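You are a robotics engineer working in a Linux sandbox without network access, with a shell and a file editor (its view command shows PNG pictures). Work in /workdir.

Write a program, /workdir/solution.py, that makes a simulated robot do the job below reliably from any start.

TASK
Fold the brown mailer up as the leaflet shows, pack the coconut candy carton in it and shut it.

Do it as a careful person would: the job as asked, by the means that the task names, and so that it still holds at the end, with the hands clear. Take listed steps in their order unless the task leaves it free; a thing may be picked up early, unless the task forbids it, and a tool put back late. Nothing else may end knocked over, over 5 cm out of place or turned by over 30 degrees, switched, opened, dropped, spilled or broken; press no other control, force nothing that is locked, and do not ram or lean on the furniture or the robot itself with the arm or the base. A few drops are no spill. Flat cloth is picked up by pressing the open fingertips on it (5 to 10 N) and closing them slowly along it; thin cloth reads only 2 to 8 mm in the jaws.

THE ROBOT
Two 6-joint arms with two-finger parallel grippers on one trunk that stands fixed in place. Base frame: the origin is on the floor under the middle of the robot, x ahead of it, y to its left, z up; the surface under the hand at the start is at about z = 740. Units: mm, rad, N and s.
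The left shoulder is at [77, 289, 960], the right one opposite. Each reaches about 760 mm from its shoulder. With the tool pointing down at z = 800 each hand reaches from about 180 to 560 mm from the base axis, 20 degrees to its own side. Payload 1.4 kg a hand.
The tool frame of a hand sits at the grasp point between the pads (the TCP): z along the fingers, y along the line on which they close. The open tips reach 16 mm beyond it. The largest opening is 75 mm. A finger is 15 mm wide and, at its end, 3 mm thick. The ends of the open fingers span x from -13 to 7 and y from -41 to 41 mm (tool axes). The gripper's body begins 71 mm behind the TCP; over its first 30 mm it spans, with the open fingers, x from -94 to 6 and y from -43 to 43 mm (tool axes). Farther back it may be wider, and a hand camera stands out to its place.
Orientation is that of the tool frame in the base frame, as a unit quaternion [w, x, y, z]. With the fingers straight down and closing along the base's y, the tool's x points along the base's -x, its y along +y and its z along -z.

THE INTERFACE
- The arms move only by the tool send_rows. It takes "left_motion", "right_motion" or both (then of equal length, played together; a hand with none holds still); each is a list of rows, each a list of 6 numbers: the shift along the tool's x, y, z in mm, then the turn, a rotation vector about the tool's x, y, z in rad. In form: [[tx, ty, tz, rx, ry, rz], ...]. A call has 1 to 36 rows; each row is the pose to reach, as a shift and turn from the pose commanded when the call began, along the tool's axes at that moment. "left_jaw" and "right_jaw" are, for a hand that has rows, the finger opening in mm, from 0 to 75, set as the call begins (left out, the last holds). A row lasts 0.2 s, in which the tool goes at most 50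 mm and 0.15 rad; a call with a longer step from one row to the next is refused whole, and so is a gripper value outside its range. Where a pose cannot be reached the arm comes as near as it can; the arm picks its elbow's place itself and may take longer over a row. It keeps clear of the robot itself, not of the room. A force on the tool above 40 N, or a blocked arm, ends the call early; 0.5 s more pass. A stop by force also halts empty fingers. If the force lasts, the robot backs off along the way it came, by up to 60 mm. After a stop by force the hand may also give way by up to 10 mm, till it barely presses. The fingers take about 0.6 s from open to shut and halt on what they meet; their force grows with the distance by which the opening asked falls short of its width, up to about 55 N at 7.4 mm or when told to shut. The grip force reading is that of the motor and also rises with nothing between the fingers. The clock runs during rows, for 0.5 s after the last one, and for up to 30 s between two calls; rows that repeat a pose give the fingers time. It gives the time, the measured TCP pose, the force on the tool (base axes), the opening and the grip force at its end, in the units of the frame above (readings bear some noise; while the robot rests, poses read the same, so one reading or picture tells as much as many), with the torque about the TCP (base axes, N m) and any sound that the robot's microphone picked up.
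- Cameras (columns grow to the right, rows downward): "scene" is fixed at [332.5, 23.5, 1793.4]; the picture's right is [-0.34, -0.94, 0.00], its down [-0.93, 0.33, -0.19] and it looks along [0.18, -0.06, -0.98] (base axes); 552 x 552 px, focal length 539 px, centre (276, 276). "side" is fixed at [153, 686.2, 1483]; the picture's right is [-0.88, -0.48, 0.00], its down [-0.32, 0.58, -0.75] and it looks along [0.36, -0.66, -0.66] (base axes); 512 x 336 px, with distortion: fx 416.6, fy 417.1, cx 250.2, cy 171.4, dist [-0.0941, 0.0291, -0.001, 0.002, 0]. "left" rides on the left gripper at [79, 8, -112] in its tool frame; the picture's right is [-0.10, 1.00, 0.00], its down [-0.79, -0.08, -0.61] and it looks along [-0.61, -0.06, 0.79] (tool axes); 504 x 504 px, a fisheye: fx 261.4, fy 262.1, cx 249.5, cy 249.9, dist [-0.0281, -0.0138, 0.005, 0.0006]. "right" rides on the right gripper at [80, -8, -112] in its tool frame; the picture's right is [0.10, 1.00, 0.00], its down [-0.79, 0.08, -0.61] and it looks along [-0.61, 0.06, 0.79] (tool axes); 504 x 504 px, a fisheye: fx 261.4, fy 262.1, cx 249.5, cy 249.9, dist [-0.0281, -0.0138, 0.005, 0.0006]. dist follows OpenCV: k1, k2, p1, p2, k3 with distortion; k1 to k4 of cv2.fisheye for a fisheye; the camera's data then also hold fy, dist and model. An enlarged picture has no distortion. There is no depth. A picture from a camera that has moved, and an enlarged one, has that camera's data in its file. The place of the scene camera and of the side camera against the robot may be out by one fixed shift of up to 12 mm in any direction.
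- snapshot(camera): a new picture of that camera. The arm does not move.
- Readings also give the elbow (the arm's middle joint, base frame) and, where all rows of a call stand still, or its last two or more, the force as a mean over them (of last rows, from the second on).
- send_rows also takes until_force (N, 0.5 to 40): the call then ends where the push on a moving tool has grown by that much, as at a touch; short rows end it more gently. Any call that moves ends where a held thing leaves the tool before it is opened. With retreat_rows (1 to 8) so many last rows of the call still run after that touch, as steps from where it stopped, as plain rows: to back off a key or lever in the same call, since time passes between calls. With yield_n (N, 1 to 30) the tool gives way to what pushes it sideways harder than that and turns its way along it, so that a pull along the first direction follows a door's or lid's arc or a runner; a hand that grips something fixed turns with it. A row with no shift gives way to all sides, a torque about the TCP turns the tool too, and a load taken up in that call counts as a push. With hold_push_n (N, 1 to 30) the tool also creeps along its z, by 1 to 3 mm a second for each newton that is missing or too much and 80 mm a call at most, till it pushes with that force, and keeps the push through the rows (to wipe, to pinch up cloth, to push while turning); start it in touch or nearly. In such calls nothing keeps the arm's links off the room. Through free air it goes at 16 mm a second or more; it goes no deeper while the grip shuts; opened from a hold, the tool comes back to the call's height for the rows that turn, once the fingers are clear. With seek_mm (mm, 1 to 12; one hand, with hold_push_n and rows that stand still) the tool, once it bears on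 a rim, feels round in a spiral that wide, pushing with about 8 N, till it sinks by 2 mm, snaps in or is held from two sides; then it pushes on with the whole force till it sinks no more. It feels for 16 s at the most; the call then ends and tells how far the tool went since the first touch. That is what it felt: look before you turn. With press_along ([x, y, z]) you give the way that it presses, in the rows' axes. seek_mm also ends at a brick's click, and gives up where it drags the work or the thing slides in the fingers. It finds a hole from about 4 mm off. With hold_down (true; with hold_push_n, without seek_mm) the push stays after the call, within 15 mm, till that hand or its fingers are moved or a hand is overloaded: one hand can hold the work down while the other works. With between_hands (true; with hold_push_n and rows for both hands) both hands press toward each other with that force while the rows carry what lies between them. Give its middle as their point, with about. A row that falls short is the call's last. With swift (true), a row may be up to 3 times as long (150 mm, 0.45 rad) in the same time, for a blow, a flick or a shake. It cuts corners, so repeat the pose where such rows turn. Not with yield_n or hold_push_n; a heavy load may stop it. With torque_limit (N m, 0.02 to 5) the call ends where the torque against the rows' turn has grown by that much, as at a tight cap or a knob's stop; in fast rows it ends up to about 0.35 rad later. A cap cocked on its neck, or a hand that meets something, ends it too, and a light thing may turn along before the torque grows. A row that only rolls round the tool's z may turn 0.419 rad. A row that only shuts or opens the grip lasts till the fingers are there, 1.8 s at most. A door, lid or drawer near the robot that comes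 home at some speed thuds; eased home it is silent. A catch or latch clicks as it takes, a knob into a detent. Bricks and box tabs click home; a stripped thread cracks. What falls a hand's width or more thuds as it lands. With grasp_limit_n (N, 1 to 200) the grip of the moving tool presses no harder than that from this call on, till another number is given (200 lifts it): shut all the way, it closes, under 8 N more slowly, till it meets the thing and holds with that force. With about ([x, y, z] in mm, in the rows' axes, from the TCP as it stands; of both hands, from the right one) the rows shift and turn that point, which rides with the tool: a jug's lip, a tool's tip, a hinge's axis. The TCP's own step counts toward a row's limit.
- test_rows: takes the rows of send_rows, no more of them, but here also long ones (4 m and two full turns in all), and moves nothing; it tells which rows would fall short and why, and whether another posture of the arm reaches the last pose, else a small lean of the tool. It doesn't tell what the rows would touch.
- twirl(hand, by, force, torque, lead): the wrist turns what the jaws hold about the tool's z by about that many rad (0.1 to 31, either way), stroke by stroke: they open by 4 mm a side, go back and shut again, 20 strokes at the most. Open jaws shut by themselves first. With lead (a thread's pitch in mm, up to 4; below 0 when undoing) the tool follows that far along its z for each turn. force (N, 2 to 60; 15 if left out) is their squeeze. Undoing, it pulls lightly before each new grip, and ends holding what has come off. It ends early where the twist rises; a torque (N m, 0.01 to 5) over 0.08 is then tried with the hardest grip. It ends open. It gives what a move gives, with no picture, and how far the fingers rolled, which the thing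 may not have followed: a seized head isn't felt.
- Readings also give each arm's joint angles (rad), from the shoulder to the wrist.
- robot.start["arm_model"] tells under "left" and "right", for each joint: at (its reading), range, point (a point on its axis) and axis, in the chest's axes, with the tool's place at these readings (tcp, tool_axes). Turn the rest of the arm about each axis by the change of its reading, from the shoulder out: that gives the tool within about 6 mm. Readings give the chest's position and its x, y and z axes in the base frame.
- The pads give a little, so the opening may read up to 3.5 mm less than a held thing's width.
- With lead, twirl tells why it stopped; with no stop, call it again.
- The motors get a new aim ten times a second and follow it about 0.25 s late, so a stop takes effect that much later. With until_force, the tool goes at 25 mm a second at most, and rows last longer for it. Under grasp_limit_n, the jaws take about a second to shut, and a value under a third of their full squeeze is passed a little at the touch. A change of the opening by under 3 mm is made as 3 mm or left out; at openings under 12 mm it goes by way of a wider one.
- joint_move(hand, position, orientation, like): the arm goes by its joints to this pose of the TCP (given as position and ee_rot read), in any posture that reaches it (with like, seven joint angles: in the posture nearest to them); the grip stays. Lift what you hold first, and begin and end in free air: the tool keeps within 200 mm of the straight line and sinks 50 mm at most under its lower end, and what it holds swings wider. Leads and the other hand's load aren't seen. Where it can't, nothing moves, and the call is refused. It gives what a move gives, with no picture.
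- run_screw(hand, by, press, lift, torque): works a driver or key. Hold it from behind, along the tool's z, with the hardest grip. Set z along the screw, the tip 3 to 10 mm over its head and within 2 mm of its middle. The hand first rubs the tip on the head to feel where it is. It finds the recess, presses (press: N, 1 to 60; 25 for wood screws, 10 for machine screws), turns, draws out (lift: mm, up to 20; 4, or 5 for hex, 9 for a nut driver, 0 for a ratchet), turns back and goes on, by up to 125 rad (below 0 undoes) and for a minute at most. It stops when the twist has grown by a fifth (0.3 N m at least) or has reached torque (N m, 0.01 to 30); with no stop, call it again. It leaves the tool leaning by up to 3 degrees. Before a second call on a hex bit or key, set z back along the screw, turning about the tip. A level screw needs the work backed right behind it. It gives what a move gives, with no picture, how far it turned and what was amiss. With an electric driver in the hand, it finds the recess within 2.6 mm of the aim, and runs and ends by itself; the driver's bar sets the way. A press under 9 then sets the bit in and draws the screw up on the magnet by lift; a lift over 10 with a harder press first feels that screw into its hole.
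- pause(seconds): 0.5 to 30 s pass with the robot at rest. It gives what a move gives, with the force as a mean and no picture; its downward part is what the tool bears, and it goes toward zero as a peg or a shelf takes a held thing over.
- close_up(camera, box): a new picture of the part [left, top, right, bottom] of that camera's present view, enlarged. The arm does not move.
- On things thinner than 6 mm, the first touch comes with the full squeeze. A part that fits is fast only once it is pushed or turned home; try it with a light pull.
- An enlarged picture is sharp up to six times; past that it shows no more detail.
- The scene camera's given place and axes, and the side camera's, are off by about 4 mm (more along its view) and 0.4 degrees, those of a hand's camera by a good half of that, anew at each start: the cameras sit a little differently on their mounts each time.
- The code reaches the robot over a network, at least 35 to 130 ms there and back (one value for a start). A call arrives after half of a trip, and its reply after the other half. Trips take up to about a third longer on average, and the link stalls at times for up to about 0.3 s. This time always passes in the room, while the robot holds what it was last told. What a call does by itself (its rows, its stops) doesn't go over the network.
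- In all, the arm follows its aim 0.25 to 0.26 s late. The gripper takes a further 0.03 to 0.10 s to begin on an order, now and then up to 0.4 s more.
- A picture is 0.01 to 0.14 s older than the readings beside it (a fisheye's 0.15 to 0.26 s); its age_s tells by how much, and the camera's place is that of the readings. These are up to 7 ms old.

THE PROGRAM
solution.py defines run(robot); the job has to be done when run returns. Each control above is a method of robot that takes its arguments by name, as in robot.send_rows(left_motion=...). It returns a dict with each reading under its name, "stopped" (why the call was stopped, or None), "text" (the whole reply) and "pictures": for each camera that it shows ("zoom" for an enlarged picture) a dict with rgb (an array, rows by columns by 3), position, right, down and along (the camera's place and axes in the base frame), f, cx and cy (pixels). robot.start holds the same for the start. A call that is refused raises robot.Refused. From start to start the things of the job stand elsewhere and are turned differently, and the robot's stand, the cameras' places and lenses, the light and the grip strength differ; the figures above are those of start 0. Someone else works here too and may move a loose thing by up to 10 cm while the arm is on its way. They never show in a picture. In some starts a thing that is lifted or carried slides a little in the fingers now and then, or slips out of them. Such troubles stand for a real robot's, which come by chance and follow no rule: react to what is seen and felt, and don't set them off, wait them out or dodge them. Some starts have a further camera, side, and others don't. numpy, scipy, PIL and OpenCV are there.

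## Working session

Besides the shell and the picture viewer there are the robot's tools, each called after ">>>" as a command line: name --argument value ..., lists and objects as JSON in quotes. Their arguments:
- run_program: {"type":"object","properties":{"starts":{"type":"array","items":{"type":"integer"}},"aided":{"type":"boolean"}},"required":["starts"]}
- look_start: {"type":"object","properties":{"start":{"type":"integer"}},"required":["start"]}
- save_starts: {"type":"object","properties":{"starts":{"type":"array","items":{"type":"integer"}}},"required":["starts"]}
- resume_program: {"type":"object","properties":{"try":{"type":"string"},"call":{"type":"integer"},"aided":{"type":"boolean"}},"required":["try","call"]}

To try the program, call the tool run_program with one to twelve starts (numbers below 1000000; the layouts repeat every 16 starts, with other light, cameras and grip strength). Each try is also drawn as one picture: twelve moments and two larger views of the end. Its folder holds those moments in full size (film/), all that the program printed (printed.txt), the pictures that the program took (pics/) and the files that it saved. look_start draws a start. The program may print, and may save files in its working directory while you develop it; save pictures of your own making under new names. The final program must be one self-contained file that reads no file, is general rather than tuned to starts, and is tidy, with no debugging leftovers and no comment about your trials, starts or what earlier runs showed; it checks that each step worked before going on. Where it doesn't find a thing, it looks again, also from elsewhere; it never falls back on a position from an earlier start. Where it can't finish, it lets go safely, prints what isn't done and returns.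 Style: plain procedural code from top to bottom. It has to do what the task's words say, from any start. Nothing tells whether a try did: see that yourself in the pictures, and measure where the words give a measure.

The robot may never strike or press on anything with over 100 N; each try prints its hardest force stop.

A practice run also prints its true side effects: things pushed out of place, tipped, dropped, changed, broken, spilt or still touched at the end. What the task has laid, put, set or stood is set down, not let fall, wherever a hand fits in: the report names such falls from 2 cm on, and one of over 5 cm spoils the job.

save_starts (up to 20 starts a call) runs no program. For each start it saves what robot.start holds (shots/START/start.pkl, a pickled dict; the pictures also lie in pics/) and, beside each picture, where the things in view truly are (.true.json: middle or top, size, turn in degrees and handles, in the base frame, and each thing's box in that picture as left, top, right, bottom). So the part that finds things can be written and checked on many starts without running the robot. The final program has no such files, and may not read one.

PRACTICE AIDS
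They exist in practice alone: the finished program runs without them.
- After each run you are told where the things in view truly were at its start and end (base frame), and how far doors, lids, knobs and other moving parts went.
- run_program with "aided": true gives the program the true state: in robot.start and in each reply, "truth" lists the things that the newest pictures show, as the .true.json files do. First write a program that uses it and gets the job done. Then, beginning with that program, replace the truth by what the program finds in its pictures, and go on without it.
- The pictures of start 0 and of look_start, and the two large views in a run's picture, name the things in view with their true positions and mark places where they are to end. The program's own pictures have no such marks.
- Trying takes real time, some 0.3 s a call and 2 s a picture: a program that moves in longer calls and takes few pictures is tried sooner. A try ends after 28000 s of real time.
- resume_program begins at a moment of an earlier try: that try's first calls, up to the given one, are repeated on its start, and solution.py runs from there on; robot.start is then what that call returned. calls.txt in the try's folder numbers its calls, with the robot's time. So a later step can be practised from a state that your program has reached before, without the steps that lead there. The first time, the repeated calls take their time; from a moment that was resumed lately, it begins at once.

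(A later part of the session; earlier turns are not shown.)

```bash
cd /workdir; cat src/50_carton.py src/55_place.py src/80_run.py src/90_dev.py
```

```text
# ---------------------------------------------------------------- the carton

CARTON_WEIGHT = 1.5 * UP


def search_carton():
    for picture in overviews():
        carton = find_carton(picture, (480, -80), 430)
        if carton is not None:
            return carton
    raise Failed("the carton was not found")


def grasp_of(carton, leans):
    """A grip across the carton that the right hand can reach: its pose against the carton, and that of the first touch."""
    for skew in (0, 12, -12):
        for lean in leans:
            for end in sorted((0, 180), key=lambda e: abs(wrap(yaw_of(carton) + e + 160))):
                held, first = (flat_pose(0, 0, end, 15) @ frame(R=attitude(a, lean, a)) for a in (0, skew))
                if all(posture("right", raised(carton @ first, z)) is not None for z in (0, 90)):
                    return held, first
    return None


def drag_carton(carton):
    """Draw a carton that lies too far off toward the right shoulder, with the fingertips pressed on its top."""
    way = heading(toward_shoulder("right", carton[:3, 3]))
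    p = carry(carton, (25 * np.sign(way @ carton[:3, 0]), 0, CARTON[2]))
    for elbow, hand, lean in [(e, h, a) for e in (55, 45, 35) for h in HANDS[::-1] for a in (35, 45, 55, 62)]:
        if all(posture(hand, easy_pose(hand, p + z * UP, lean, 90), elbow) is not None for z in (0, 35)):
            swing(75, **{hand: posture(hand, easy_pose(hand, p + 60 * way + 110 * UP, lean, 90), 20)})
            seen = find_carton(look(hand), carton[:2, 3], 190)
            note("drag", elbow, hand, lean, carton[:3, 3], None if seen is None else seen[:3, 3])
            if seen is not None and apart(seen, carton)[0] < 20:
                p += seen[:3, 3] - carton[:3, 3]
                T, end = easy_pose(hand, p, lean, 90), easy_pose(hand, p + 100 * way, lean, 90)
                glide(hand, raised(T, 35), jaw=0)
                press_on(hand, T, 6.5)
                note("pressed", tip(hand)[:3, 3] - p, S["reply"][hand + "_wrist_force"])
                glide(hand, (T, 3 * way - 6.5 * UP), (end, 3 * way - 6.5 * UP), end, raised(end, 130), mm=8)
            return
    raise Failed("the carton lies out of reach")


def holds_carton():
    return CARTON[1] - 6 < S["reply"]["right_finger_gap"] < CARTON[1] + 7


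def grip_carton(T):
    """Come down round the carton and grip it gently; tells whether it is in the fingers."""
    glide("right", raised(T, 35))
    settle("right", 1.5)
    glide("right", T, mm=12)
    settle("right", 2)
    glide("right", *[T] * 6, jaw=0, grasp_limit_n=10)
    note("gripped %.1f" % S["reply"]["right_finger_gap"], "right")
    return holds_carton()


def release_carton(jaw=75):
    T = aim("right")
    glide("right", T, T, T, jaw=jaw, grasp_limit_n=200)
    glide("right", raised(T, 90), mm=20)
    S["way back"] = []


def pick_carton(leans):
    """Grip the carton, looking for it anew unless it is where it was last seen. Gives the fingertips' pose against it."""
    for _ in range(10):
        carton = search_carton() if S["carton"] is None else S["carton"]
        S["carton"] = None
        if in_mailer(carton):
            return None
        grasp = grasp_of(carton, leans)
        if grasp is None:
            drag_carton(carton)
            continue
        swing(75, right=posture("right", raised(carton @ grasp[1], 90)))
        settle("right", 2)
        seen = find_carton(look("right"), carton[:2, 3], 190)
        note("carton", None if seen is None else seen[:3, 3], carry(TRUE["gauge"], TRUE["carton"]["centre"]) if "carton" in TRUE else "")
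        if seen is None:
            continue
        seen = seen @ flat_pose(0, 0, 180 * (seen[:3, 0] @ carton[:3, 0] < 0), 0)
        if apart(seen, carton)[0] > 15 or apart(seen, carton)[1] > 0.15:
            S["carton"] = seen
        elif grip_carton(seen @ grasp[1]):
            S["way back"] = [aim("right")]
            return grasp[0]
        else:
            release_carton()
    raise Failed("the carton could not be picked up")


def carry_carton(*poses):
    """Carry the carton through these fingertip poses."""
    glide("right", *[(T, CARTON_WEIGHT) for T in poses], mm=20, degrees=5)
    S["way back"] += poses
    if not holds_carton():
        S["way back"] = []
        raise Stopped("the carton slipped out of the fingers")


def park_carton():
    """Put the carton down at the right, out of the way of the folding."""
    spot = flat_pose(np.clip(S["edge"] + 110, 350, 445), -430, 0, S["table"])
    grasp = pick_carton((0, 15, 30, 40, 48))
    start, goal = aim("right"), spot @ frame((0, 0, 15), about("z", 180 - yaw_of(grasp)) @ grasp[:3, :3])
    via = frame((min(start[0, 3], goal[0, 3] + 60), start[1, 3], goal[2, 3]), blend(start, goal, 0.4)[:3, :3])
    carry_carton(raised(start, 18), raised(via, 18), raised(goal, 18))
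    glide("right", raised(goal, -2), mm=5)
    release_carton()
    S["carton"] = spot


def in_mailer(carton):
    return "back" in S["locked"] and np.all(np.abs(carry(inverse(S["box"]), carton[:3, 3])[:2]) < (60, 45))


def packing_pose(x, y, level):
    return S["box"] @ frame((x, y, 6), about("x", 7)) @ frame((0, 0, 15), level)


def lay_in(level):
    goal = packing_pose(0, 2, level)
    carry_carton(raised(goal, 10))
    settle("right", 2)
    glide("right", raised(goal, -2), mm=5)
    release_carton(63)


def find_packed(level):
    """The carton's pose in the mailer's frame, as the right hand's camera sees it from above, or else the scene camera."""
    T = packing_pose(0, 2, level)
    inspect("left")
    glide("right", shifted(T, "right", 40, -20, 105), shifted(T, "right", 0, -10, 90), jaw=70)
    pictures = [look("right")]
    inspect("right")
    for picture in filter(None, pictures + [look_closer(S["box"][:3, 3], 200)]):
        carton = find_carton(picture, S["box"][:2, 3], 120)
        if carton is not None and in_mailer(carton):
            return inverse(S["box"]) @ carton
    raise Stopped("the carton is not in the mailer")


def pack_carton():
    """Lay the carton in the middle of the mailer, where the lid's wings and tuck pass it."""
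    hold_at(0)
    let_go()
    grasp = pick_carton((33, 20, 42))
    if grasp is not None:
        start, level = aim("right"), about("z", -yaw_of(grasp)) @ grasp[:3, :3]
        wide = shifted(packing_pose(0, 2, level), "right", 250, -30, 0)
        carry_carton(raised(start, 15), frame(start[:3, 3] + (0, 60, 15), blend(start, wide, 0.3)[:3, :3]), raised(wide, 12))
        inspect("left")
        goal = packing_pose(0, 2, level)
        carry_carton(shifted(goal, "right", 200, -20, 72), shifted(goal, "right", 60, -15, 72), raised(goal, 68))
        settle("right", 2)
        lay_in(level)
    level = attitude(0, 33, 0)
    for _ in range(3):
        carton = find_packed(level)
        note("packed", carton[:3, 3], round(yaw_of(carton)))
        if abs(carton[0, 3]) < 13 and carton[1, 3] > -14 and abs(carton[1, 0]) < 0.2:
            return
        T = packing_pose(carton[0, 3], np.clip(carton[1, 3], -16, 8), level)
        glide("right", shifted(T, "right", 100, -30, 110), raised(T, 68), jaw=70)
        if grip_carton(T):
            lay_in(level)
        else:
            release_carton(63)
    raise Failed("the carton would not lie in the middle of the mailer")


# ---------------------------------------------------------------- laying the blank where both hands can work on it

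BLANK_MIDDLE = np.array([0, 70, BOARD])
ON_BOARD = cv2.erode((CHART >= 0).astype(np.uint8), np.ones((21, 21))) > 0


def easy_pose(hand, p, lean=22, roll=-80):
    """A pose with the fingertips at p and the wrist leaning toward the arm's own shoulder."""
    toward = toward_shoulder(hand, p)
    return frame(p, attitude(toward, lean, toward + SIDE[hand] * roll))


def blank_goal():
    return flat_pose(np.clip(S["edge"] + 85, 410, 450), 0, 0, S["table"])


def stroke_poses(hand, ends, count):
    """Poses along a stroke. A leaning finger that is pushed away from its shoulder digs in, so there it starts upright."""
    points = np.linspace(*ends, count)
    out = np.linalg.norm((points - S["arm"][hand]["point"][0])[:, :2], axis=1)
    return [easy_pose(hand, p, np.interp(r, [380, 560], [0, 22]) if out[-1] > out[0] else 22) for p, r in zip(points, out)]


def stroke(hand, spots, share, twist):
    """From where to where a pressed fingertip goes to take the blank that share of its way; it follows only by half."""
    start, end = carry(S["box"], BLANK_MIDDLE), carry(blank_goal(), BLANK_MIDDLE)
    for spot in spots:
        here = carry(S["box"], spot)
        move = start + (end - start) * share + about("z", twist * share) @ (here - start) - here
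        track = spot + np.linspace(-0.5, 0.8, 12)[:, None] * (move @ S["box"][:3, :3] @ about("z", twist * share / 2))
        ends = np.array([here - 0.5 * move, here + 1.5 * move])
        if (ON_BOARD[tuple(np.clip(track[:, :2] + 300, 0, 599).astype(int).T)].all() and ends[:, 0].min() > max(S["edge"] + 12, 270)
                and all(posture(hand, T) is not None for T in stroke_poses(hand, ends, 3))):
            return ends
    return None


def plan_strokes():
    """Strokes of both hands, which also turn the blank; while it lies too far off for that, a stroke of one."""
    start, end = carry(S["box"], BLANK_MIDDLE), carry(blank_goal(), BLANK_MIDDLE)
    spots, twist = FACES[::4, 1:] + BOARD / 2 * UP, np.clip(wrap(-yaw_of(S["box"])), -40, 40)
    for share in (1, 0.75, 0.55, 0.4) if np.linalg.norm(end - start) < 90 else ():
        outward = {h: SIDE[h] * (carry(S["box"], spots) - start)[:, 1] for h in HANDS}
        ways = {h: stroke(h, spots[np.argsort(-outward[h])[:np.sum(outward[h] > 50)]], share, twist) for h in HANDS}
        if all(w is not None for w in ways.values()) and (ways["left"] - ways["right"])[:, 1].min() > 220:
            return ways
    hand = "left" if start[1] > 0 else "right"
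    for share in (1, 0.75, 0.55, 0.4, 0.25):
        way = stroke(hand, sorted(spots, key=lambda p: np.linalg.norm(p - (0, 40, 0)))[:20], share, 0)
        if way is not None:
            return {hand: way}
    raise Failed("the blank lies out of reach")


def slide_blank():
    ways = plan_strokes()
    poses = {h: stroke_poses(h, w, 14) for h, w in ways.items()}
    drags = {h: 3 * (w[-1] - w[0]) / (np.linalg.norm(w[-1] - w[0]) + 1) for h, w in ways.items()}
    swing(0, **{h: posture(h, raised(p[0], 45), 20) for h, p in poses.items()})
    glide_both({h: [raised(p[0], 20), raised(p[0], 6)] for h, p in poses.items()})
    glide_both({h: [raised(p[0], 3), p[0], (p[0], -5 * UP)] + [(T, drags[h] - 5 * UP) for T in p + p[-1:] * 2]
                + [p[-1], raised(p[-1], 45)] for h, p in poses.items()})


def place_blank():
    """Lay the blank before the robot, with its lid to the left."""
    for _ in range(14):
        picture = survey()[0]
        S["box"] = fit_mailer([picture], S["box"], S["folds"], [], [])[0]
        note("blank", S["box"][:2, 3], round(yaw_of(S["box"])), TRUE.get("box", {}).get("centre"))
        if abs(wrap(yaw_of(S["box"]))) < 5 and apart(S["box"], blank_goal())[0] < 14:
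            return
        slide_blank()
    raise Failed("the blank would not slide into place")


def centre_blank():
    """Draw a blank that is already partly folded back to its place, should it have left it."""
    R = attitude(-110, 35, 180)
    for _ in range(5):
        here, move = carry(S["box"], (0, 0, 4)), (blank_goal() - S["box"])[:3, 3]
        if np.linalg.norm(move) < 35:
            return
        move *= min(1, 50 / np.linalg.norm(move))
        start, end, drag = frame(here - 0.5 * move, R), frame(here + 1.5 * move, R), 3 * move / np.linalg.norm(move) - 5 * UP
        step_aside("left")
        glide("right", raised(start, 120), jaw=0)
        press_on("right", start, 5)
        glide("right", (start, drag), (end, drag), end, raised(end, 120), mm=12)
        S["box"] = frame(S["box"][:3, 3] + move, S["box"][:3, :3])
        inspect("right")


# ---------------------------------------------------------------- the job

def put_down():
    """Take a carton that is still in the fingers back to where it was picked up."""
    if S["way back"] and holds_carton():
        carry_carton(*S["way back"][::-1])
    S["way back"] = []


def back_out(hand):
    T = aim(hand)
    glide(hand, T, T, T, jaw=min(75, S["reply"][hand + "_finger_gap"] + 25), grasp_limit_n=200)
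    T = T @ frame((0, 0, -70))
    glide(hand, T, mm=20)
    glide(hand, raised(T, max(0, S["table"] + 190 - T[2, 3])), mm=20)


def clear_hands():
    """Take both hands off the work, from wherever they are, and park them at the sides."""
    order, S["holder"] = sorted(HANDS, key=lambda h: h == S["holder"]), None
    for action, *args in [(put_down,)] + [(back_out, h) for h in order] + [(step_aside, h) for h in order]:
        try:
            action(*args)
        except (Failed, S["robot"].Refused):
            continue
    for hand in order:
        jump(hand, aside(hand))


def attempt(step, *args):
    """Do a step, and do it again while it fails; after a step that was cut short, begin with free hands and a new look."""
    reason, cut_short = None, False
    for _ in range(4):
        try:
            if cut_short:
                clear_hands()
                if S["folds"]["front"] > 8:
                    for hand in HANDS:
                        inspect(hand, out=300, high=190)
            return step(*args)
        except (Failed, S["robot"].Refused, ValueError) as why:
            reason, cut_short = why, type(why) is not Failed
            note("RETRY", type(why).__name__, why)
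    raise Failed(reason)


STEPS = [("find the flat mailer", calibrate, 6),
         ("move the carton aside", park_carton),
         ("lay the flat mailer in reach", place_blank),
         ("measure its place", calibrate, 10),
         ("lift the front wall", loosen_front),
         ("fold the back wall up", fold_back),
         ("fold the front wall up", fold_front),
         ("fold the right ears in", fold_ears, "right"),
         ("fold the left ears in", fold_ears, "left"),
         ("stand the left wall up", stand_side, "left"),
         ("stand the right wall up", stand_side, "right"),
         ("lock the right wall", lock_side, "right"),
         ("lock the left wall", lock_side, "left"),
         ("pack the carton", pack_carton),
         ("fold the tuck", fold_tuck),
         ("fold the right wing", fold_wing, "right"),
         ("fold the left wing", fold_wing, "left"),
         ("shut the lid", shut_lid)]


def begin(robot):
    S.update({"robot": robot, "reply": robot.start, "arm": {h: make_arm(robot.start, h) for h in HANDS},
              "sent": {}, "aim": {}, "lead": {}, "trim": {}, "push": {}, "adrift": set(), "clicks": 0,
              "table": 740.0, "scene": np.eye(4), "blanks": [], "views": {h: [] for h in HANDS}, "tips": {},
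              "folds": dict.fromkeys(PANELS, 0.0), "locked": set(), "holder": None, "carton": None, "way back": []})
    for hand in HANDS:
        take_stock(hand, angles(hand))
    for hand in HANDS:
        jump(hand, aside(hand))


def run(robot):
    left = list(STEPS)
    try:
        begin(robot)
        while left:
            attempt(*left[0][1:])
            left.pop(0)
        step_aside(*HANDS)
    except (Failed, robot.Refused) as why:
        print("stopped:", why)
        try:
            clear_hands()
        except robot.Refused:
            print("the hands could not be parked")
    print("not done: " + ", ".join(step[0] for step in left) if left else "done: the mailer is folded, packed and shut")


import pickle, time
np.set_printoptions(suppress=True, precision=1, linewidth=170)
TNAMES={'front wall':'front','back wall':'back','lid':'lid','tuck flap':'tuck','lid tuck':'tuck'}
for _h in HANDS: TNAMES.update({_h+' front ear':_h+' front ear',_h+' back ear':_h+' back ear',_h+' outer wall':_h+' outer',_h+' wall top':_h+' top',_h+' inner wall':_h+' inner',_h+' lid wing':_h+' wing'})
TRUE={'folds':{}}
class Counting:
    def __init__(s,robot,n=0): s.r=robot; s.n=n; s.start=robot.start; s.Refused=robot.Refused; s.read(robot.start)
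    def read(s,r):
        for t in r.get('truth',[]):
            if 'now' in t and t['name'].startswith('brown mailer'):
                k=t['name'][13:]; TRUE['folds'][TNAMES.get(k,'tuck' if 'tuck' in k else k)]=t['now']
            elif t['name']=='brown mailer': TRUE['box']=t
            elif t['name']=='coconut candy carton': TRUE['carton']=t
    def __getattr__(s,k):
        def f(**a):
            s.n+=1; r=getattr(s.r,k)(**a); s.read(r)
            w=[l for l in r['text'].split('\n') if 'sound' in l.lower() or 'click' in l or 'thud' in l]
            if w: log('   HEARD',s.n,w)
            return r
        return f
_begin,_attempt=begin,attempt
DEV={'k':0}
def begin(robot):
    st=None
    for f in sorted(__import__('glob').glob(RESUME)) if RESUME else []:
        d=pickle.load(open(f,'rb'))
        if abs(d[0]['reply']['time']-robot.start['time'])<3 and np.allclose(d[3]['pictures']['scene']['position'],[d[3]['pictures']['scene']['position']]) and np.allclose(d[0]['reply']['left_position']+d[0]['reply']['right_position'],list(robot.start['left_position'])+list(robot.start['right_position']),atol=2): st=d
    if RESUME:
        d,t,n,s0=st; S.update(d); S.setdefault('clicks',0); TRUE.update(t); S['robot']=Counting(robot,n); S['robot'].start=s0; S['reply']=robot.start; return
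    _begin(Counting(robot)); S['stage']=0
def attempt(step,*args):
    DEV['k']+=1; k=DEV['k']
    if S['stage']>=k: return
    if k>STOP: raise Failed('stopped')
    log('## %d %s %s'%(k,step.__name__,args))
    try: _attempt(step,*args)
    except Failed as e:
        log('FAILED',e,S['robot'].n,TRUE.get('carton'),TRUE['folds']); raise
    if step is calibrate: set_gauge()
    S['stage']=k; checkpoint('s%d'%k)
    if step is shut_lid: log('END',TRUE.get('carton'),TRUE['folds'])
def checkpoint(name):
    pickle.dump(({k:v for k,v in S.items() if k not in('robot','fit')},TRUE,S['robot'].n,S['robot'].start),open(name+'.pkl','wb')); log('== %s call %d t %.0f'%(name,S['robot'].n,S['reply']['time']))
def _tool(z, x):
    z = np.array(z, float); z /= np.linalg.norm(z); x = np.array(x, float); x -= z * (x @ z); x /= np.linalg.norm(x)
    return np.array([x, np.cross(z, x), z]).T
def _at(p, R, y=0):
    return S["box"] @ frame(p, R) @ frame((0, -y, 0))
def true_box():
    t = TRUE['box']; return TRUE.get('gauge',np.eye(4))@flat_pose(t["centre"][0], t["centre"][1], t["yaw"], 740)
SEEN={}
def note(tag,*rest):
    if len(rest)!=1 or rest[0] not in HANDS: log(tag,*rest); return
    h=rest[0]; t=TRUE.get('box'); ch={k:round(v) for k,v in TRUE['folds'].items() if abs(v-SEEN.get(k,0))>0.9}; SEEN.update(ch)
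    short=lambda k:k.replace('right ','R').replace('left ','L').replace('front ear','fe').replace('back ear','be')
    b='%d,%d,%d %d'%(*t['centre'],t['yaw'])+(' tilt %d'%t['tilt'] if t['tilt'] else '') if t else ''
    if b==SEEN.get('box'): b=''
    else: SEEN['box']=b
    log(tag,h[0],'%.0f,%.0f,%.1f'%tuple(tip_on_box(h)),'F%.0f,%.0f,%.0f'%tuple(np.array(S["reply"][h+"_wrist_force"])@S["box"][:3,:3]),' '.join(f'{short(k)}={v}' for k,v in ch.items()),b)
def zoom(p=(0, 0, 30), mm=180, cam="scene"):
    c = S["robot"].start["pictures"][cam]
    P = carry(S["box"], p); u, v = project(c, camera_pose(c), P); r = mm * c["f"] / np.linalg.norm(P - c["position"])
    H, W = c["rgb"].shape[:2]
    return S["robot"].close_up(camera=cam, box=[int(max(0, u - r)), int(max(0, v - r)), int(min(W, u + r)), int(min(H, v + r))])["pictures"]["zoom"]
def _lean(az,t):
    a,t=np.radians(az),np.radians(t);return np.array((-np.cos(a)*np.sin(t),-np.sin(a)*np.sin(t),-np.cos(t)))
def log(*a):
    with open('log.txt','a') as f: print(*a,file=f)
def set_gauge():
    if 'box' in TRUE:
        TRUE.pop('gauge',None); TRUE['gauge']=S['box']@inverse(true_box()); log('gauge',(S['box']-TRUE['gauge']@inverse(TRUE['gauge'])@inverse(TRUE['gauge'])@S['box'])[:3,3],round(yaw_of(TRUE['gauge']),1))
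def record(hand,pics,worked,loose,box,folds,fit):
    short=lambda k:k.replace('right ','R').replace('left ','L').replace('front ear','fe').replace('back ear','be')
    d=dict(pics={k:{a:b for a,b in p.items() if a not in('edges','green')} for k,p in zip((hand,'scene'),pics)},box=S['box'],folds=dict(S['folds']),worked=worked,loose=loose,table=S['table'],est=(box,folds,fit))
    if 'box' in TRUE:
        d.update(true_box=true_box(),true_folds=dict(TRUE['folds']),carton=TRUE.get('carton')); e=inverse(true_box())@box
        t='err %.1f %.1f %.1f '%(e[0,3],e[1,3],yaw_of(e))+' '.join('%s %.0f/%.0f'%(short(n),folds[n],TRUE['folds'].get(n,0)) for n in loose if n in worked or abs(folds[n]-TRUE['folds'].get(n,0))>4)
    else: t='%.0f,%.0f %.0f '%(box[0,3],box[1,3],yaw_of(box))+' '.join('%s %.0f'%(short(n),folds[n]) for n in loose if n in worked or abs(folds[n]-S['folds'][n])>4)
    pickle.dump(d,open('look%03d.pkl'%S['robot'].n,'wb')); note('look%d %.2f [%s]'%(S['robot'].n,fit,t),hand)
```

```bash
cd /workdir; cat src/60_fold.py
```

```text
# ---------------------------------------------------------------- handling the mailer

FLEX = 0.42


def on_box(p, R):
    return S["box"] @ frame(p, R)


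def box_push(force):
    return S["box"][:3, :3] @ np.asarray(force, float)


def tip_on_box(hand):
    return (inverse(S["box"]) @ tip(hand))[:3, 3]


def felt(hand):
    """Where the fingertips are in the mailer's frame while they push: the links bend more than the motors read."""
    return carry(inverse(S["box"]), tip(hand)[:3, 3] - FLEX * S["push"][hand])


def press_on(hand, T, newtons):
    """Come down on the board from a little above it, and keep it pressed to the table."""
    glide(hand, raised(T, 7), mm=25)
    settle(hand, 2)
    glide(hand, T, (T, -newtons * UP), mm=4)


def let_up(hand, mm=15):
    T = aim(hand)
    glide(hand, T, raised(T, mm), mm=20)


def swung(name, degrees):
    return panel_poses(np.eye(4), {**S["folds"], name: degrees})[name]


def about_crease(name, p):
    """The distance of a point in the mailer's frame from a panel's crease, and its angle round that crease."""
    _, (x, y), (u, v), _ = PANELS[name]
    p = carry(inverse(swung(name, 0)), p)
    out, up = (p[0] - x) * u + (p[1] - y) * v, p[2] - BOARD / 2
    return np.hypot(out, up), np.degrees(np.arctan2(up, out))


def pry_front(lean, preload, top):
    """Lift the front wall off the table with a finger's pad that bears on its edge. Tells whether it came along."""
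    R, down, spot, out = attitude(-90, lean, 180), -4 * UP, np.array([-25, -116, BOARD / 2]), heading(-90)
    gap = 5.2 / np.sin(np.radians(lean))
    corner = -gap / 2 * np.cos(np.radians(lean)) * out + 1.9 * UP

    def edge(degrees, off=0):
        return on_box(carry(swung("front", degrees), spot + off * out) + corner, R)

    def lifted(degrees, share=1):
        force = 5.3 * min(1, degrees / 12) * UP - preload * out
        return edge(degrees), share * box_push(swung("front", degrees)[:3, :3] @ force)

    glide("right", raised(edge(0, 25), 50), raised(edge(0, 9), 15), raised(edge(0, 7), 5), jaw=gap)
    settle("right", 1.5)
    work("right", edge(0, 7), (edge(0, 7), down), *[(edge(0), down - box_push(n * out)) for n in (3, preload + 1)], mm=4)
    note("edge %d" % lean, "right")
    work("right", *[lifted(a) for a in np.arange(0, top + 1, 3)])
    for more in (3, 6, 9):
        if about_crease("front", felt("right") - corner)[1] < 19:
            work("right", lifted(top + more))
    rest(2)
    reached = about_crease("front", felt("right") - corner)[1]
    note("pried %.0f %.0f" % about_crease("front", felt("right") - corner), "right")
    work("right", lifted(0.8 * top, 0.7), lifted(0.6 * top, 0.4), edge(0.4 * top), edge(0.4 * top, 14))
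    glide("right", raised(edge(0.4 * top, 30), 50))
    return 17.5 < reached < top + 20


def push_over(hand, name, spot, lean, first, last):
    """Push a flap round its crease with the fingertips on its outer face, and hold it there till the crease has set."""
    out = np.degrees(np.arctan2(*PANELS[name][2][::-1]))
    length, behind = about_crease(name, (*spot, -3))

    def station(degrees, force):
        T = swung(name, degrees)
        return on_box(carry(T, (*spot, -3)), attitude(out, lean(degrees), 180)), box_push(force * T[:3, 2])

    def resisting(degrees):
        return np.interp(degrees, [60, 100, 130, 148], [0.26, 0.18, 0.2, 0.45]) / length * 1000

    steps = np.linspace(first, last - 3, int((last - first) / 8) + 2)
    work(hand, *[station(a, resisting(a) * min(1, (a - first) / (20 + first / 3))) for a in steps])
    force, goal = resisting(last - 3), last - 3
    for _ in range(6):
        now = about_crease(name, felt(hand))[1] - behind
        note("pushed %.1f %.1f" % (now, force), hand)
        if now > last - 1.5:
            break
        force += 0.3 * np.radians(goal - now) * length
        goal = last
        work(hand, station(last, force))
    rest(4)
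    note("held %.1f" % (about_crease(name, felt(hand))[1] - behind), hand)
    work(hand, *[station(last * s, min(force, resisting(130)) * max(0, s - 0.6) * 2.5) for s in (0.9, 0.8, 0.7, 0.6, 0.59 - 15 / length / np.radians(last))])


def sided(hand, toward, lean, camera):
    """An attitude given for the right hand, mirrored for the left."""
    return attitude(toward, lean, camera) if hand == "right" else attitude(180 - toward, lean, 180 - camera)


def on_side(hand, x, y, z):
    return np.array([-SIDE[hand] * x, y, z])


def grip_front(hand):
    T = on_box(on_side(hand, 45, -59, 30), sided(hand, 0, 30, 0))
    over = frame(T[:3, 3] + box_push((0, -np.tan(np.radians(90 - S["folds"]["front"])) * 45, 0)), T[:3, :3])
    glide(hand, raised(over, 50), jaw=45)
    glide(hand, over, mm=20)
    settle(hand, 2)
    glide(hand, T, T, T, T, jaw=0, grasp_limit_n=200)
    note("grip %.1f" % S["reply"][hand + "_finger_gap"], hand)
    if not 1 < S["reply"][hand + "_finger_gap"] < 5:
        raise Stopped("the front wall is not in the fingers")
    S["holder"], S["folds"]["front"] = hand, 90


def fold_ear(hand, wall, last):
    name = f"{hand} {wall} ear"
    spot, attitudes = {"back": ((128, 77, -5), [(0, -5, 60, -95), (60, -5, 62, -95), (95, -15, 62, -105), (150, -40, 57, -130)]),
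                       "front": ((128, -81, -5), [(0, -25, 40, -25), (60, -10, 40, -10), (150, 0, 40, 0)])}[wall]
    spot, attitudes = on_side(hand, *spot), np.array(attitudes)
    length, behind = about_crease(name, carry(swung(name, 0), spot))

    def station(degrees, force=0):
        T = swung(name, degrees)
        R = sided(hand, *[np.interp(degrees, attitudes[:, 0], column) for column in attitudes.T[1:]])
        return on_box(carry(T, spot), R), box_push(force * T[:3, 2])

    first = S["folds"][name] - 22
    A = station(first)[0]
    glide(hand, frame(A[:3, 3] + box_push(on_side(hand, 45, -10, 65)), A[:3, :3]), frame(A[:3, 3] + box_push(on_side(hand, 35, 0, 20)), A[:3, :3]), A, jaw=0)
    settle(hand, 2)
    note("behind", hand)
    work(hand, *[station(a, np.interp(a - first, [15, 35, 150], [0, 2.3, 1.4])) for a in np.linspace(first, last, 16)[1:]])
    note("pushed %.0f %.1f" % (about_crease(name, felt(hand))[0], about_crease(name, felt(hand))[1] - behind), hand)
    rest(4)
    note("held", hand)
    work(hand, *[station(a) for a in np.linspace(last, 0.59 * last - 25, 6)[1:]])
    A = aim(hand)
    glide(hand, frame(A[:3, 3] + box_push(on_side(hand, 60, 0, 70)), A[:3, :3]))


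def raise_side(hand):
    holder, name = OTHER[hand], hand + " outer"
    H, pivot = aim(holder), S["box"] @ frame(on_side(hand, -93, 0, 0))
    tilted = raised(pivot @ frame(R=about("y", 7.5 * SIDE[hand])) @ inverse(pivot) @ H, 4)
    R = sided(hand, -15, 60, -105)
    glide(hand, on_box(on_side(hand, 245, -10, 70), R), on_box(on_side(hand, 235, -10, 14), R), jaw=0)
    glide(holder, H, tilted, tilted)
    settle(hand, 2)
    note("tilted", holder)
    glide(hand, on_box(on_side(hand, 195, 0, 13), R), mm=15)
    glide(holder, H, H, (H, -12 * UP), mm=3, degrees=2)
    note("under", hand)

    def station(degrees, force):
        T = swung(name, degrees)
        R = sided(hand, -15, np.interp(degrees, [20, 90], [60, 40]), -105)
        return on_box(carry(T, on_side(hand, 190, 0, -3)), R), box_push(force * T[:3, 2])

    work(hand, *[station(a, 2) for a in np.linspace(14, 96, 12)])
    rest(4)
    note("held", hand)
    work(hand, *[station(a, 0) for a in np.linspace(90, 40, 5)])
    glide(hand, on_box(on_side(hand, 220, -10, 90), sided(hand, -15, 45, -105)))


def astride(hand, x, z, gap=0, roll=0, fx=0, fz=0):
    """The fingers close across a side wall, the inner one at x and z; with a roll above zero the outer one is lower."""
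    R = about("y", -roll * SIDE[hand])
    p = on_side(hand, x, 0, z) + R @ on_side(hand, gap / 2, 0, 0)
    return on_box(p, R @ sided(hand, -90, 25, -90)), box_push(on_side(hand, fx, 0, fz))


def roll_side(hand):
    """Roll the inner wall over the ears with the inner finger."""
    glide(hand, astride(hand, 195, 120, 58), astride(hand, 185, 85, 58), jaw=58)
    settle(hand, 2)
    arc = [(90 - 38 * np.sin(u) + 4 * np.cos(u), 60 + 38 * np.cos(u) + 3 * np.sin(u), -2.5 * np.cos(u), -4 * np.sin(u))
           for u in np.radians([20, 45, 70, 90])]
    way = [(150, 88, -1, 0), (125, 95, -2, 0), (98, 100, -2.5, 0)] + arc
    work(hand, *[astride(hand, x, z, 58, 0, fx, fz) for x, z, fx, fz in way], mm=12)
    note("roll", hand)
    work(hand, astride(hand, 52, 48, 58, 0, 1, -4), mm=6)


def reroll_side(hand):
    """Stand a wall that is already curled up with the outer finger, then bring the inner one down on its end."""
    def behind(degrees, off=0, force=0):
        x, _, z = np.abs(carry(swung(hand + " outer", degrees), on_side(hand, 141, 0, -3)))
        return astride(hand, x + off - 41, z + 41, 58, 45, -force)

    first = max(15, S["folds"][hand + " outer"] - 12)
    glide(hand, raised(behind(first, 50)[0], 50), behind(first, 35), behind(first, 5), jaw=58)
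    settle(hand, 2)
    work(hand, *[behind(a, 0, 2) for a in np.linspace(first, 90, 7)[1:]])
    note("stood", hand)
    work(hand, astride(hand, 45, 68, 58, 22, -1), astride(hand, 44, 48, 58, 0, 0, -3), mm=8)


def pinch_side(hand):
    """Pinch the inner and the outer wall together. Tells whether they lay as close as the slots hold them."""
    def station(x, z, force):
        return astride(hand, x, z, roll=-9, fz=-force)

    note("down", hand)
    glide(hand, astride(hand, 55, 38, 45, 0, 1, -3), astride(hand, 55, 26, 45, 0, 1, -2), jaw=45, mm=6)
    glide(hand, *[station(81, 20, 1)] * 3, jaw=30)
    note("astride", hand)
    glide(hand, *[station(*v) for v in ((86, 20, 2), (89, 20, 6), (90, 19, 12), (90, 18, 18), (90, 17, 22), (90, 17, 22),
                                        (90, 17, 22), (90, 16, 24))], jaw=0, grasp_limit_n=36)
    note("pinch %.1f %.1f" % (S["reply"][hand + "_finger_gap"], S["reply"][hand + "_grip_force"]), hand)
    caught = 8 < S["reply"][hand + "_finger_gap"] < 13.5
    if caught and not S["clicks"]:
        # With a lighter grip the pads slide down the walls and draw the tabs into the slots.
        glide(hand, *[station(90, z, 24) for z in (16, 16, 16, 14, 12, 10, 10)], jaw=0, grasp_limit_n=13)
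        note("slid %.1f %.1f" % (S["reply"][hand + "_finger_gap"], S["reply"][hand + "_grip_force"]), hand)
    glide(hand, station(90, 21, 6))
    glide(hand, *[station(90, 21, 3)] * 3, station(88, 80, 0), jaw=40, grasp_limit_n=200)
    note("open", hand)
    return caught


def seat_side(hand):
    def station(z, force=0):
        return on_box(on_side(hand, 80, 0, z), sided(hand, -10, 55, -100)), -force * UP

    glide(hand, raised(aim(hand), 15), station(95), station(75), jaw=0)
    settle(hand, 1.5)
    glide(hand, station(63), station(63, 24), station(63, 24), mm=4)
    note("seated", hand)
    glide(hand, station(63), station(95))


def let_go():
    hand, S["holder"] = S["holder"], None
    if hand:
        T = aim(hand)
        glide(hand, T, T, T, raised(T, 70), jaw=45)
        inspect(hand)


def inspect(hand, *worked, out=215, high=160):
    """Bring the open hand beside the mailer, from where its camera sees all of it, and look."""
    x, y, z = S["box"][:3, 3]
    T = frame((np.clip(x - 70, 330, 430), y + SIDE[hand] * out, z + high), attitude(SIDE[hand] * 120, 46, SIDE[hand] * 130))
    glide(hand, T, jaw=75)
    if hand in S["adrift"]:
        jump(hand, S["aim"][hand])
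    see_mailer(hand, *worked)


def move_box(hand, goal):
    """Slide the held mailer to a new pose; it turns somewhat to the left of that, where its flaps have room."""
    start, held = S["box"], inverse(S["box"]) @ aim(hand)
    degrees = np.degrees(apart(start, goal)[1])
    wide = frame((0, 0.75 * degrees, 0)) @ goal
    glide(hand, *[blend(start, wide, s) @ held for s in np.linspace(0, 1, int(degrees / 5) + 2)[1:]], goal @ held, mm=20)
    S["box"] = goal


def stand_lid(hand):
    R = sided(hand, -10, 60, -100)

    def station(degrees, out=0, force=0):
        return on_box(carry(swung("back", degrees), on_side(hand, 108 + out, 172, -4)), R), box_push((0, -force, 0))

    first = S["folds"]["back"] - 10
    glide(hand, raised(station(first + 15, 75)[0], 25), station(first, 50), station(first), jaw=0)
    glide(hand, station(first + 10, 0, 0.3), station(94, 0, 0.8), mm=10)
    glide(hand, station(70), station(70, 50), raised(station(90, 80)[0], 25))


def shifted(T, hand, x, y, z):
    return frame(T[:3, 3] + box_push(on_side(hand, x, y, z)), T[:3, :3])
```

```bash
cd /workdir; cat src/65_walls.py src/70_shut.py
```

```text
# ---------------------------------------------------------------- the walls

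def require(worked, what):
    if not worked:
        raise Failed(what)


def loosen_front():
    """Crease the front wall till it stays well off the table: first a little, with a hard push on its edge, then further."""
    inspect("right")
    centre_blank()
    hold, creased = on_box((-25, -5, 4), attitude(105, 38, 190)), False
    glide("left", raised(hold, 130), raised(hold, 36), jaw=0)
    press_on("left", hold, 23)
    see_mailer("right")
    if apart(on_box((-25, -5, 4), np.eye(3)), hold)[0] > 15:
        raise Stopped("the blank has left its place")
    for lean in (9, 15) * 4:
        if S["folds"]["front"] >= 18:
            break
        if creased or S["folds"]["front"] > 8:
            pry_front(15, 7, 51)
            creased = False
        else:
            creased = pry_front(lean, 17 if lean < 12 else 16, 21)
        inspect("right", *["front"] * (not creased))
    let_up("left", 130)
    require(S["folds"]["front"] >= 18, "the front wall would not come off the table")


def seesaw():
    """Pressing the front wall flat lifts the far end of the blank, so that the left fingers get under it."""
    low, steep, front = attitude(90, 60, 180), attitude(-90, 15, 180), S["folds"]["front"]

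    def on_front(degrees, above=4):
        return on_box(carry(swung("front", degrees), (-25, -101, above)), steep)

    glide("left", *[on_box(p, about("z", 10) @ low) for p in ((-30, 322, 110), (-28, 310, 70), (-28, 310, 22))], jaw=0)
    glide("right", raised(on_front(front, 20), 30), on_front(front, 20), jaw=0)
    settle("right", 2)
    glide("right", *[on_front(a) for a in np.linspace(front, 0, 4)], (on_front(0), -5 * UP), mm=8)
    note("seesaw", "right")
    glide("left", on_box((-25, 258, 20), low))
    settle("left", 2)
    glide("right", *[on_front(a) for a in np.linspace(0, front, 4)], on_front(front, 30), mm=10)


def fold_back():
    """Lever the back wall over by the lid, then crease it hard with a push on the wall itself."""
    inspect("right", "back")
    centre_blank()
    if S["folds"]["back"] < 45:
        seesaw()
    hold, low = on_box((-25, -30, 4), attitude(-90, 46, 180)), attitude(90, 65, 180)
    glide("right", raised(hold, 45), jaw=0)
    press_on("right", hold, 20)
    if S["folds"]["back"] < 45:
        push_over("left", "back", (-25, 258), lambda a: np.interp(a, [60, 120], [60, 45]), 6, 122)
        glide("left", on_box((-50, 290, 195), attitude(100, 50, 175)))
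    inspect("left", "back", out=300, high=190)
    if S["folds"]["back"] >= 45:
        wall = swung("back", S["folds"]["back"])
        glide("left", on_box(carry(wall, (-25, 200, -70)), low), on_box(carry(wall, (-25, 108, -18)), low), jaw=0)
        settle("left", 2)
        push_over("left", "back", (-25, 108), lambda a: np.interp(a, [80, 148], [65, 25]), S["folds"]["back"] - 8, 148)
        glide("left", on_box((-60, 200, 150), low))
        inspect("left", "back")
    let_up("right", 45)
    glide("right", on_box((-25, -140, 70), attitude(-90, 58, 180)))
    require(S["folds"]["back"] > 76, "the back wall would not stay up")


def fold_front():
    inspect("right", "front")
    centre_blank()
    hold, low, high = on_box((-32, 12, 4), attitude(180, 8, 180)), attitude(-90, 58, 180), attitude(95, 15, 175)
    glide("left", on_box((-118, 140, 190), high), on_box((-115, -15, 190), high), raised(hold, 130), raised(hold, 25), jaw=0)
    press_on("left", hold, 12)
    see_mailer("right")
    if apart(on_box((-32, 12, 4), np.eye(3)), hold)[0] > 10:
        raise Stopped("the blank has left its place")
    first = S["folds"]["front"] - 12
    glide("right", on_box((-25, -150, 60), low), on_box((-25, -135, 16), low), on_box(carry(swung("front", first), (-25, -107, -3)), low), jaw=0)
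    settle("right", 2)
    push_over("right", "front", (-25, -107), lambda a: np.interp(a, [40, 90], [58, 68]), first, 148)
    glide("right", raised(aim("right"), 10), on_box((-25, -150, 90), attitude(-90, 50, 180)))
    let_up("left", 85)
    S["folds"]["front"] = 86
    for hand in HANDS:
        S["folds"].update({hand + " front ear": -11, hand + " back ear": -8})
    inspect("right", "front")
    if S["folds"]["front"] < 76:
        raise Stopped("the front wall would not stay up")


def hold_with(hand, y=0):
    """Take the front wall with that hand, and hold the mailer down before the robot with its lid to the far side."""
    goal = flat_pose(440, y, -90, S["table"])
    if S["holder"] != hand:
        let_go()
        grip_front(hand)
    elif apart(S["box"], goal)[0] < 15 and apart(S["box"], goal)[1] < 0.07:
        return
    move_box(hand, goal)
    settle(hand, 1.5)
    glide(hand, (aim(hand), -10 * UP))
    inspect(OTHER[hand])


def hold_at(y):
    """Make sure that the mailer stands at its place, that far to the left."""
    goal = flat_pose(440, y, -90, S["table"])
    if apart(S["box"], goal)[0] > 20 or apart(S["box"], goal)[1] > 0.09:
        hold_with(S["holder"] or "right", y)


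def fold_ears(hand):
    hold_with(OTHER[hand])
    for wall, last in (("back", 155), ("front", 150)):
        name = f"{hand} {wall} ear"
        for more in (0, 3, 6):
            if S["folds"][name] < 82:
                fold_ear(hand, wall, last + more)
                inspect(hand, name)
        require(S["folds"][name] >= 82, f"the {name} would not stay in")


def stand_side(hand):
    hold_with(OTHER[hand])
    inspect(hand, f"{hand} front ear", f"{hand} back ear", hand + " outer")
    if S["folds"][hand + " outer"] < 35:
        fold_ears(hand)
        raise_side(hand)
        inspect(hand, hand + " outer")
        require(S["folds"][hand + " outer"] >= 35, f"the {hand} side wall would not come up")


def check_rolled(hand):
    """Look whether the side wall still stands with the hand off it; if it has sprung back, find how it lies."""
    outer, top, inner = (f"{hand} {name}" for name in ("outer", "top", "inner"))
    rolled = {outer: 89.5, top: 93.6, inner: 85.7}
    S["folds"].update(rolled)
    inspect(hand, outer)
    if S["folds"][outer] < 80:
        S["folds"].update({top: 52, inner: 62})
        see_mailer(hand, outer, top, inner)
        raise Failed(f"the {hand} inner wall would not stay in its slots")
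    S["folds"].update(rolled)


def lock_side(hand):
    """Roll the inner wall into the mailer and press its tabs into the slots, where they click."""
    hold_with(OTHER[hand])
    if S["folds"]["back"] < 83:
        stand_lid(hand)
        inspect(hand)
    S["clicks"] = 0
    if S["folds"][hand + " top"] + S["folds"][hand + " inner"] < 60:
        roll_side(hand)
    else:
        reroll_side(hand)
    caught = pinch_side(hand)
    check_rolled(hand)
    require(caught or S["clicks"], f"the {hand} inner wall would not roll in")
    for _ in range(3):
        seat_side(hand)
        if S["clicks"]:
            break
    fixed = {hand + " front ear": 89.5, hand + " back ear": 89.5, **({"front": 90.5, "back": 90} if S["locked"] else {})}
    S["folds"].update(fixed)
    check_rolled(hand)
    S["folds"].update(fixed)
    S["locked"] |= {*fixed, hand + " outer", hand + " top", hand + " inner"}


# ---------------------------------------------------------------- the lid

def fold_tuck():
    """Grip the tuck and bend the lid back under it; no further than needed, since its spring will keep the lid shut."""
    hold_with("left")
    z = -heading(48)

    def station(lid, tuck, out=0, force=0):
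        T = panel_poses(S["box"], dict(S["folds"], lid=lid, tuck=tuck))["tuck"]
        pull = box_push(force * swung("lid", lid)[:3, 2])
        return T @ frame((50, 255, BOARD / 2) - out * z, np.array([heading(-42), UP, z]).T), pull

    lid, tuck = max(S["folds"]["lid"], -3), S["folds"]["tuck"] + 4
    glide("right", station(lid, tuck + 18, 90), station(lid, tuck + 8, 50), jaw=50)
    settle("right", 2)
    glide("right", station(lid, tuck), mm=15)
    settle("right", 1.5)
    glide("right", *[station(lid, tuck)] * 4, jaw=0)
    note("gripped %.1f" % S["reply"]["right_finger_gap"], "right")
    if S["reply"]["right_finger_gap"] < 1:
        raise Stopped("the tuck is not in the fingers")
    work("right", *[station(-43 * s ** 1.6, tuck + (119 - tuck) * s, 0, -3.5 * s) for s in np.linspace(0, 1, 18)[1:]])
    note("folded", "right")
    rest(3)
    note("held", "right")
    work("right", *[station(a, 68 - a) for a in np.linspace(-43, 0, 6)[1:]], station(8, 60, 0, 2))
    note("back", "right")
    rest(1)
    glide("right", station(-5, 67))
    glide("right", *[station(-5, 67)] * 3, station(-5, 64, 60), jaw=30)
    inspect("right", "tuck")
    require(S["folds"]["tuck"] > 52, "the tuck would not stay folded")


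def fold_wing(hand):
    """Sweep the wing round with the front finger till the rear one is behind the lid, then pinch the wing onto the lid."""
    hold_with(OTHER[hand])

    def station(lid, x, y, fx=0, fy=0, gap=66, slant=12):
        """The front finger's tip that far from the wing's crease, outward and backward."""
        R, p = sided(hand, -slant, 72, -slant), carry(swung("lid", lid), on_side(hand, 82 + x, 168, BOARD / 2 - y))
        return on_box(p + R[:, 1] * np.sign(R[1, 1]) * gap / 2, R), box_push(on_side(hand, fx, fy, 0))

    # The slanted finger first bears on the wing's edge, which folds the wing and leaves the lid where it is.
    lid, wing = S["folds"]["lid"], S["folds"][hand + " wing"]
    sweep = {0: (lid, 37, 15, 0, 0, 66, 45), 12: (3, 37, 4, -3.5, -3, 66, 45), 25: (6, 33, -7, -3.5, -3, 66, 45),
             38: (6, 28, -16, -3.5, -3, 66, 45), 50: (6, 21, -24, -3.5, -3, 66, 42), 70: (4, 12, -30, -4, -2, 66, 27),
             90: (0, 2, -31, -4.5, -0.5, 66, 12)}
    sweep = [v for angle, v in sweep.items() if angle > min(wing, 80) - 14]
    _, x, y, _, _, _, slant = sweep[0]
    glide(hand, raised(station(lid, x + 80, y, slant=slant)[0], 30), station(lid, x + 45, y + 12, slant=slant),
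          station(lid, x + 6, y + 10, slant=slant), jaw=66)
    settle(hand, 2)
    work(hand, *[station(*v) for v in sweep])
    note("half", hand)
    work(hand, station(-10, -8, -25, -4, 0.5), station(-15, -18, -21, -4, 1.5), station(-17, -28, -18, -3.5, 2))
    note("round", hand)
    glide(hand, *[station(-12, -30, -17, -3.5, 1, 32)] * 3, jaw=32)
    note("narrow", hand)
    glide(hand, *[station(-10, -31, -8, -3, 0, 9)] * 4, jaw=9)
    note("pinched %.1f %.1f" % (S["reply"][hand + "_finger_gap"], S["reply"][hand + "_grip_force"]), hand)
    rest(2.5)
    T = station(-10, -31, -8, gap=9)[0]
    glide(hand, T, T, T, shifted(T, hand, 30, -15, 10), shifted(T, hand, 100, -25, 30), jaw=75)
    inspect(hand, hand + " wing")
    require(S["folds"][hand + " wing"] > 87, f"the {hand} wing would not stay folded")


def hold_side(hand):
    """Press the mailer down by its edge, with one pad on top of the side wall and the other fingertip against it."""
    def station(x, z, inward=0, down=0):
        return on_box(on_side(hand, x, -8, z), sided(hand, 0, 66, -90)), box_push(on_side(hand, -inward, 0, -down))

    glide(hand, station(150, 85), station(108, 59), jaw=17)
    settle(hand, 1.2)
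    glide(hand, station(91, 58), station(91, 53), station(91, 53, 4, 20), mm=4)
    note("holds", hand)


def at_lid(lid, along, gap, pitch, closing=0, inward=0, off=0):
    """The right hand's rear finger lies on the lid, that far along it; the front one can bear on the tuck."""
    T = swung("lid", lid)
    R = about("x", pitch) @ attitude(0, np.interp(lid, [30, 52], [42, 25]), 0)
    p = carry(T, (5, 117 + along, -off)) - R[:, 1] * np.sign(R[1, 1]) * gap / 2
    return on_box(p, R), box_push(closing * T[:3, 2] - inward * T[:3, 1])


def lower_lid():
    """Spring the lid forward with the rear finger, press the tuck in with the front one, and bring both down."""
    def check(degrees):
        if tip_on_box("left")[2] < 32:
            raise Stopped("the left hand has slipped off the side wall")
        if about_crease("lid", felt("right"))[1] < degrees - 6:
            raise Stopped("the lid is caught on its way down")

    rests = S["folds"]["lid"]
    lid, tilt = max(31, rests + 4), np.interp(S["folds"]["tuck"], [45, 65], [54, 45])
    first = at_lid(rests, 103, 75, max(0, rests - tilt), off=10)[0]
    glide("right", shifted(first, "right", 120, -30, 60), raised(first, 55), first, jaw=75)
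    settle("right", 1.5)
    work("right", at_lid(max(rests, 8), 103, 75, max(-5, rests - tilt), 1), at_lid(lid, 104, 75, lid - tilt, 1.5), mm=10)
    note("sprung", "right")
    check(lid)
    glide("right", *[at_lid(lid, 104, 54, lid - tilt, 1.5)] * 2, jaw=54)
    note("touch", "right")
    work("right", at_lid(lid, 102, 51, lid - 38, 1, 3), at_lid(lid, 98, 48, lid - 29, 0.5, 4.5), mm=5)
    note("half", "right")
    glide("right", at_lid(lid, 98, 43, lid - 26, 0.5, 4.5), jaw=43)
    work("right", at_lid(lid + 1, 95, 42, lid - 18, 0.5, 5), at_lid(lid + 2, 92, 40, lid - 10, 0.5, 5), mm=5)
    note("engaged", "right")
    note("holds", "left")
    check(lid)
    glide("right", *[at_lid(lid + 3, 92, 37, lid - 9, 1, 4.5)] * 2, jaw=37)
    for part in ([42, 50], [57, 63, 67, 71]):
        work("right", *[at_lid(a, 99 - 0.17 * a, 36, 0.72 * a, 1.5, 4.5) for a in np.maximum(part, lid + 3)], mm=15)
        note("lid %d" % part[-1], "right")
        check(part[-1])
    work("right", at_lid(72, 87, 36, 38, 4, 2), at_lid(73, 87, 36, 24, 5), at_lid(74, 87, 36, 10, 5))
    note("rolled", "right")
    note("holds", "left")


def shut_lid():
    """The left hand holds the mailer by a side wall while the right one lowers the lid; then the lid is pressed home."""
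    if S["folds"]["lid"] < 66:
        if S["folds"]["lid"] < 10:
            hold_at(-35)
        let_go()
        inspect("left", "tuck")
        hold_side("left")
        inspect("right")
        checkpoint("held")
        lower_lid()
        T = aim("left")
        glide("left", T, shifted(T, "left", 25, 0, 10), shifted(T, "left", 90, 0, 60), jaw=24)
    else:
        glide("right", at_lid(62, 78, 56, 8, off=40), jaw=56)
    glide("right", *[at_lid(lid, 78, 56, 6, force) for lid, force in ((78, 6), (90, 7), (90, 14))], jaw=56, mm=8)
    note("pressed", "right")
    rest(6)
    T = aim("right")
    glide("right", T, raised(T, 70))
    seen = []
    for hand in HANDS[::-1]:
        S["folds"].update(lid=88, tuck=91)
        inspect(hand, "lid", "tuck")
        seen.append(S["folds"]["lid"])
    S["folds"]["lid"] = min(seen)
    require(min(seen) > 86, "the lid would not stay shut")
```

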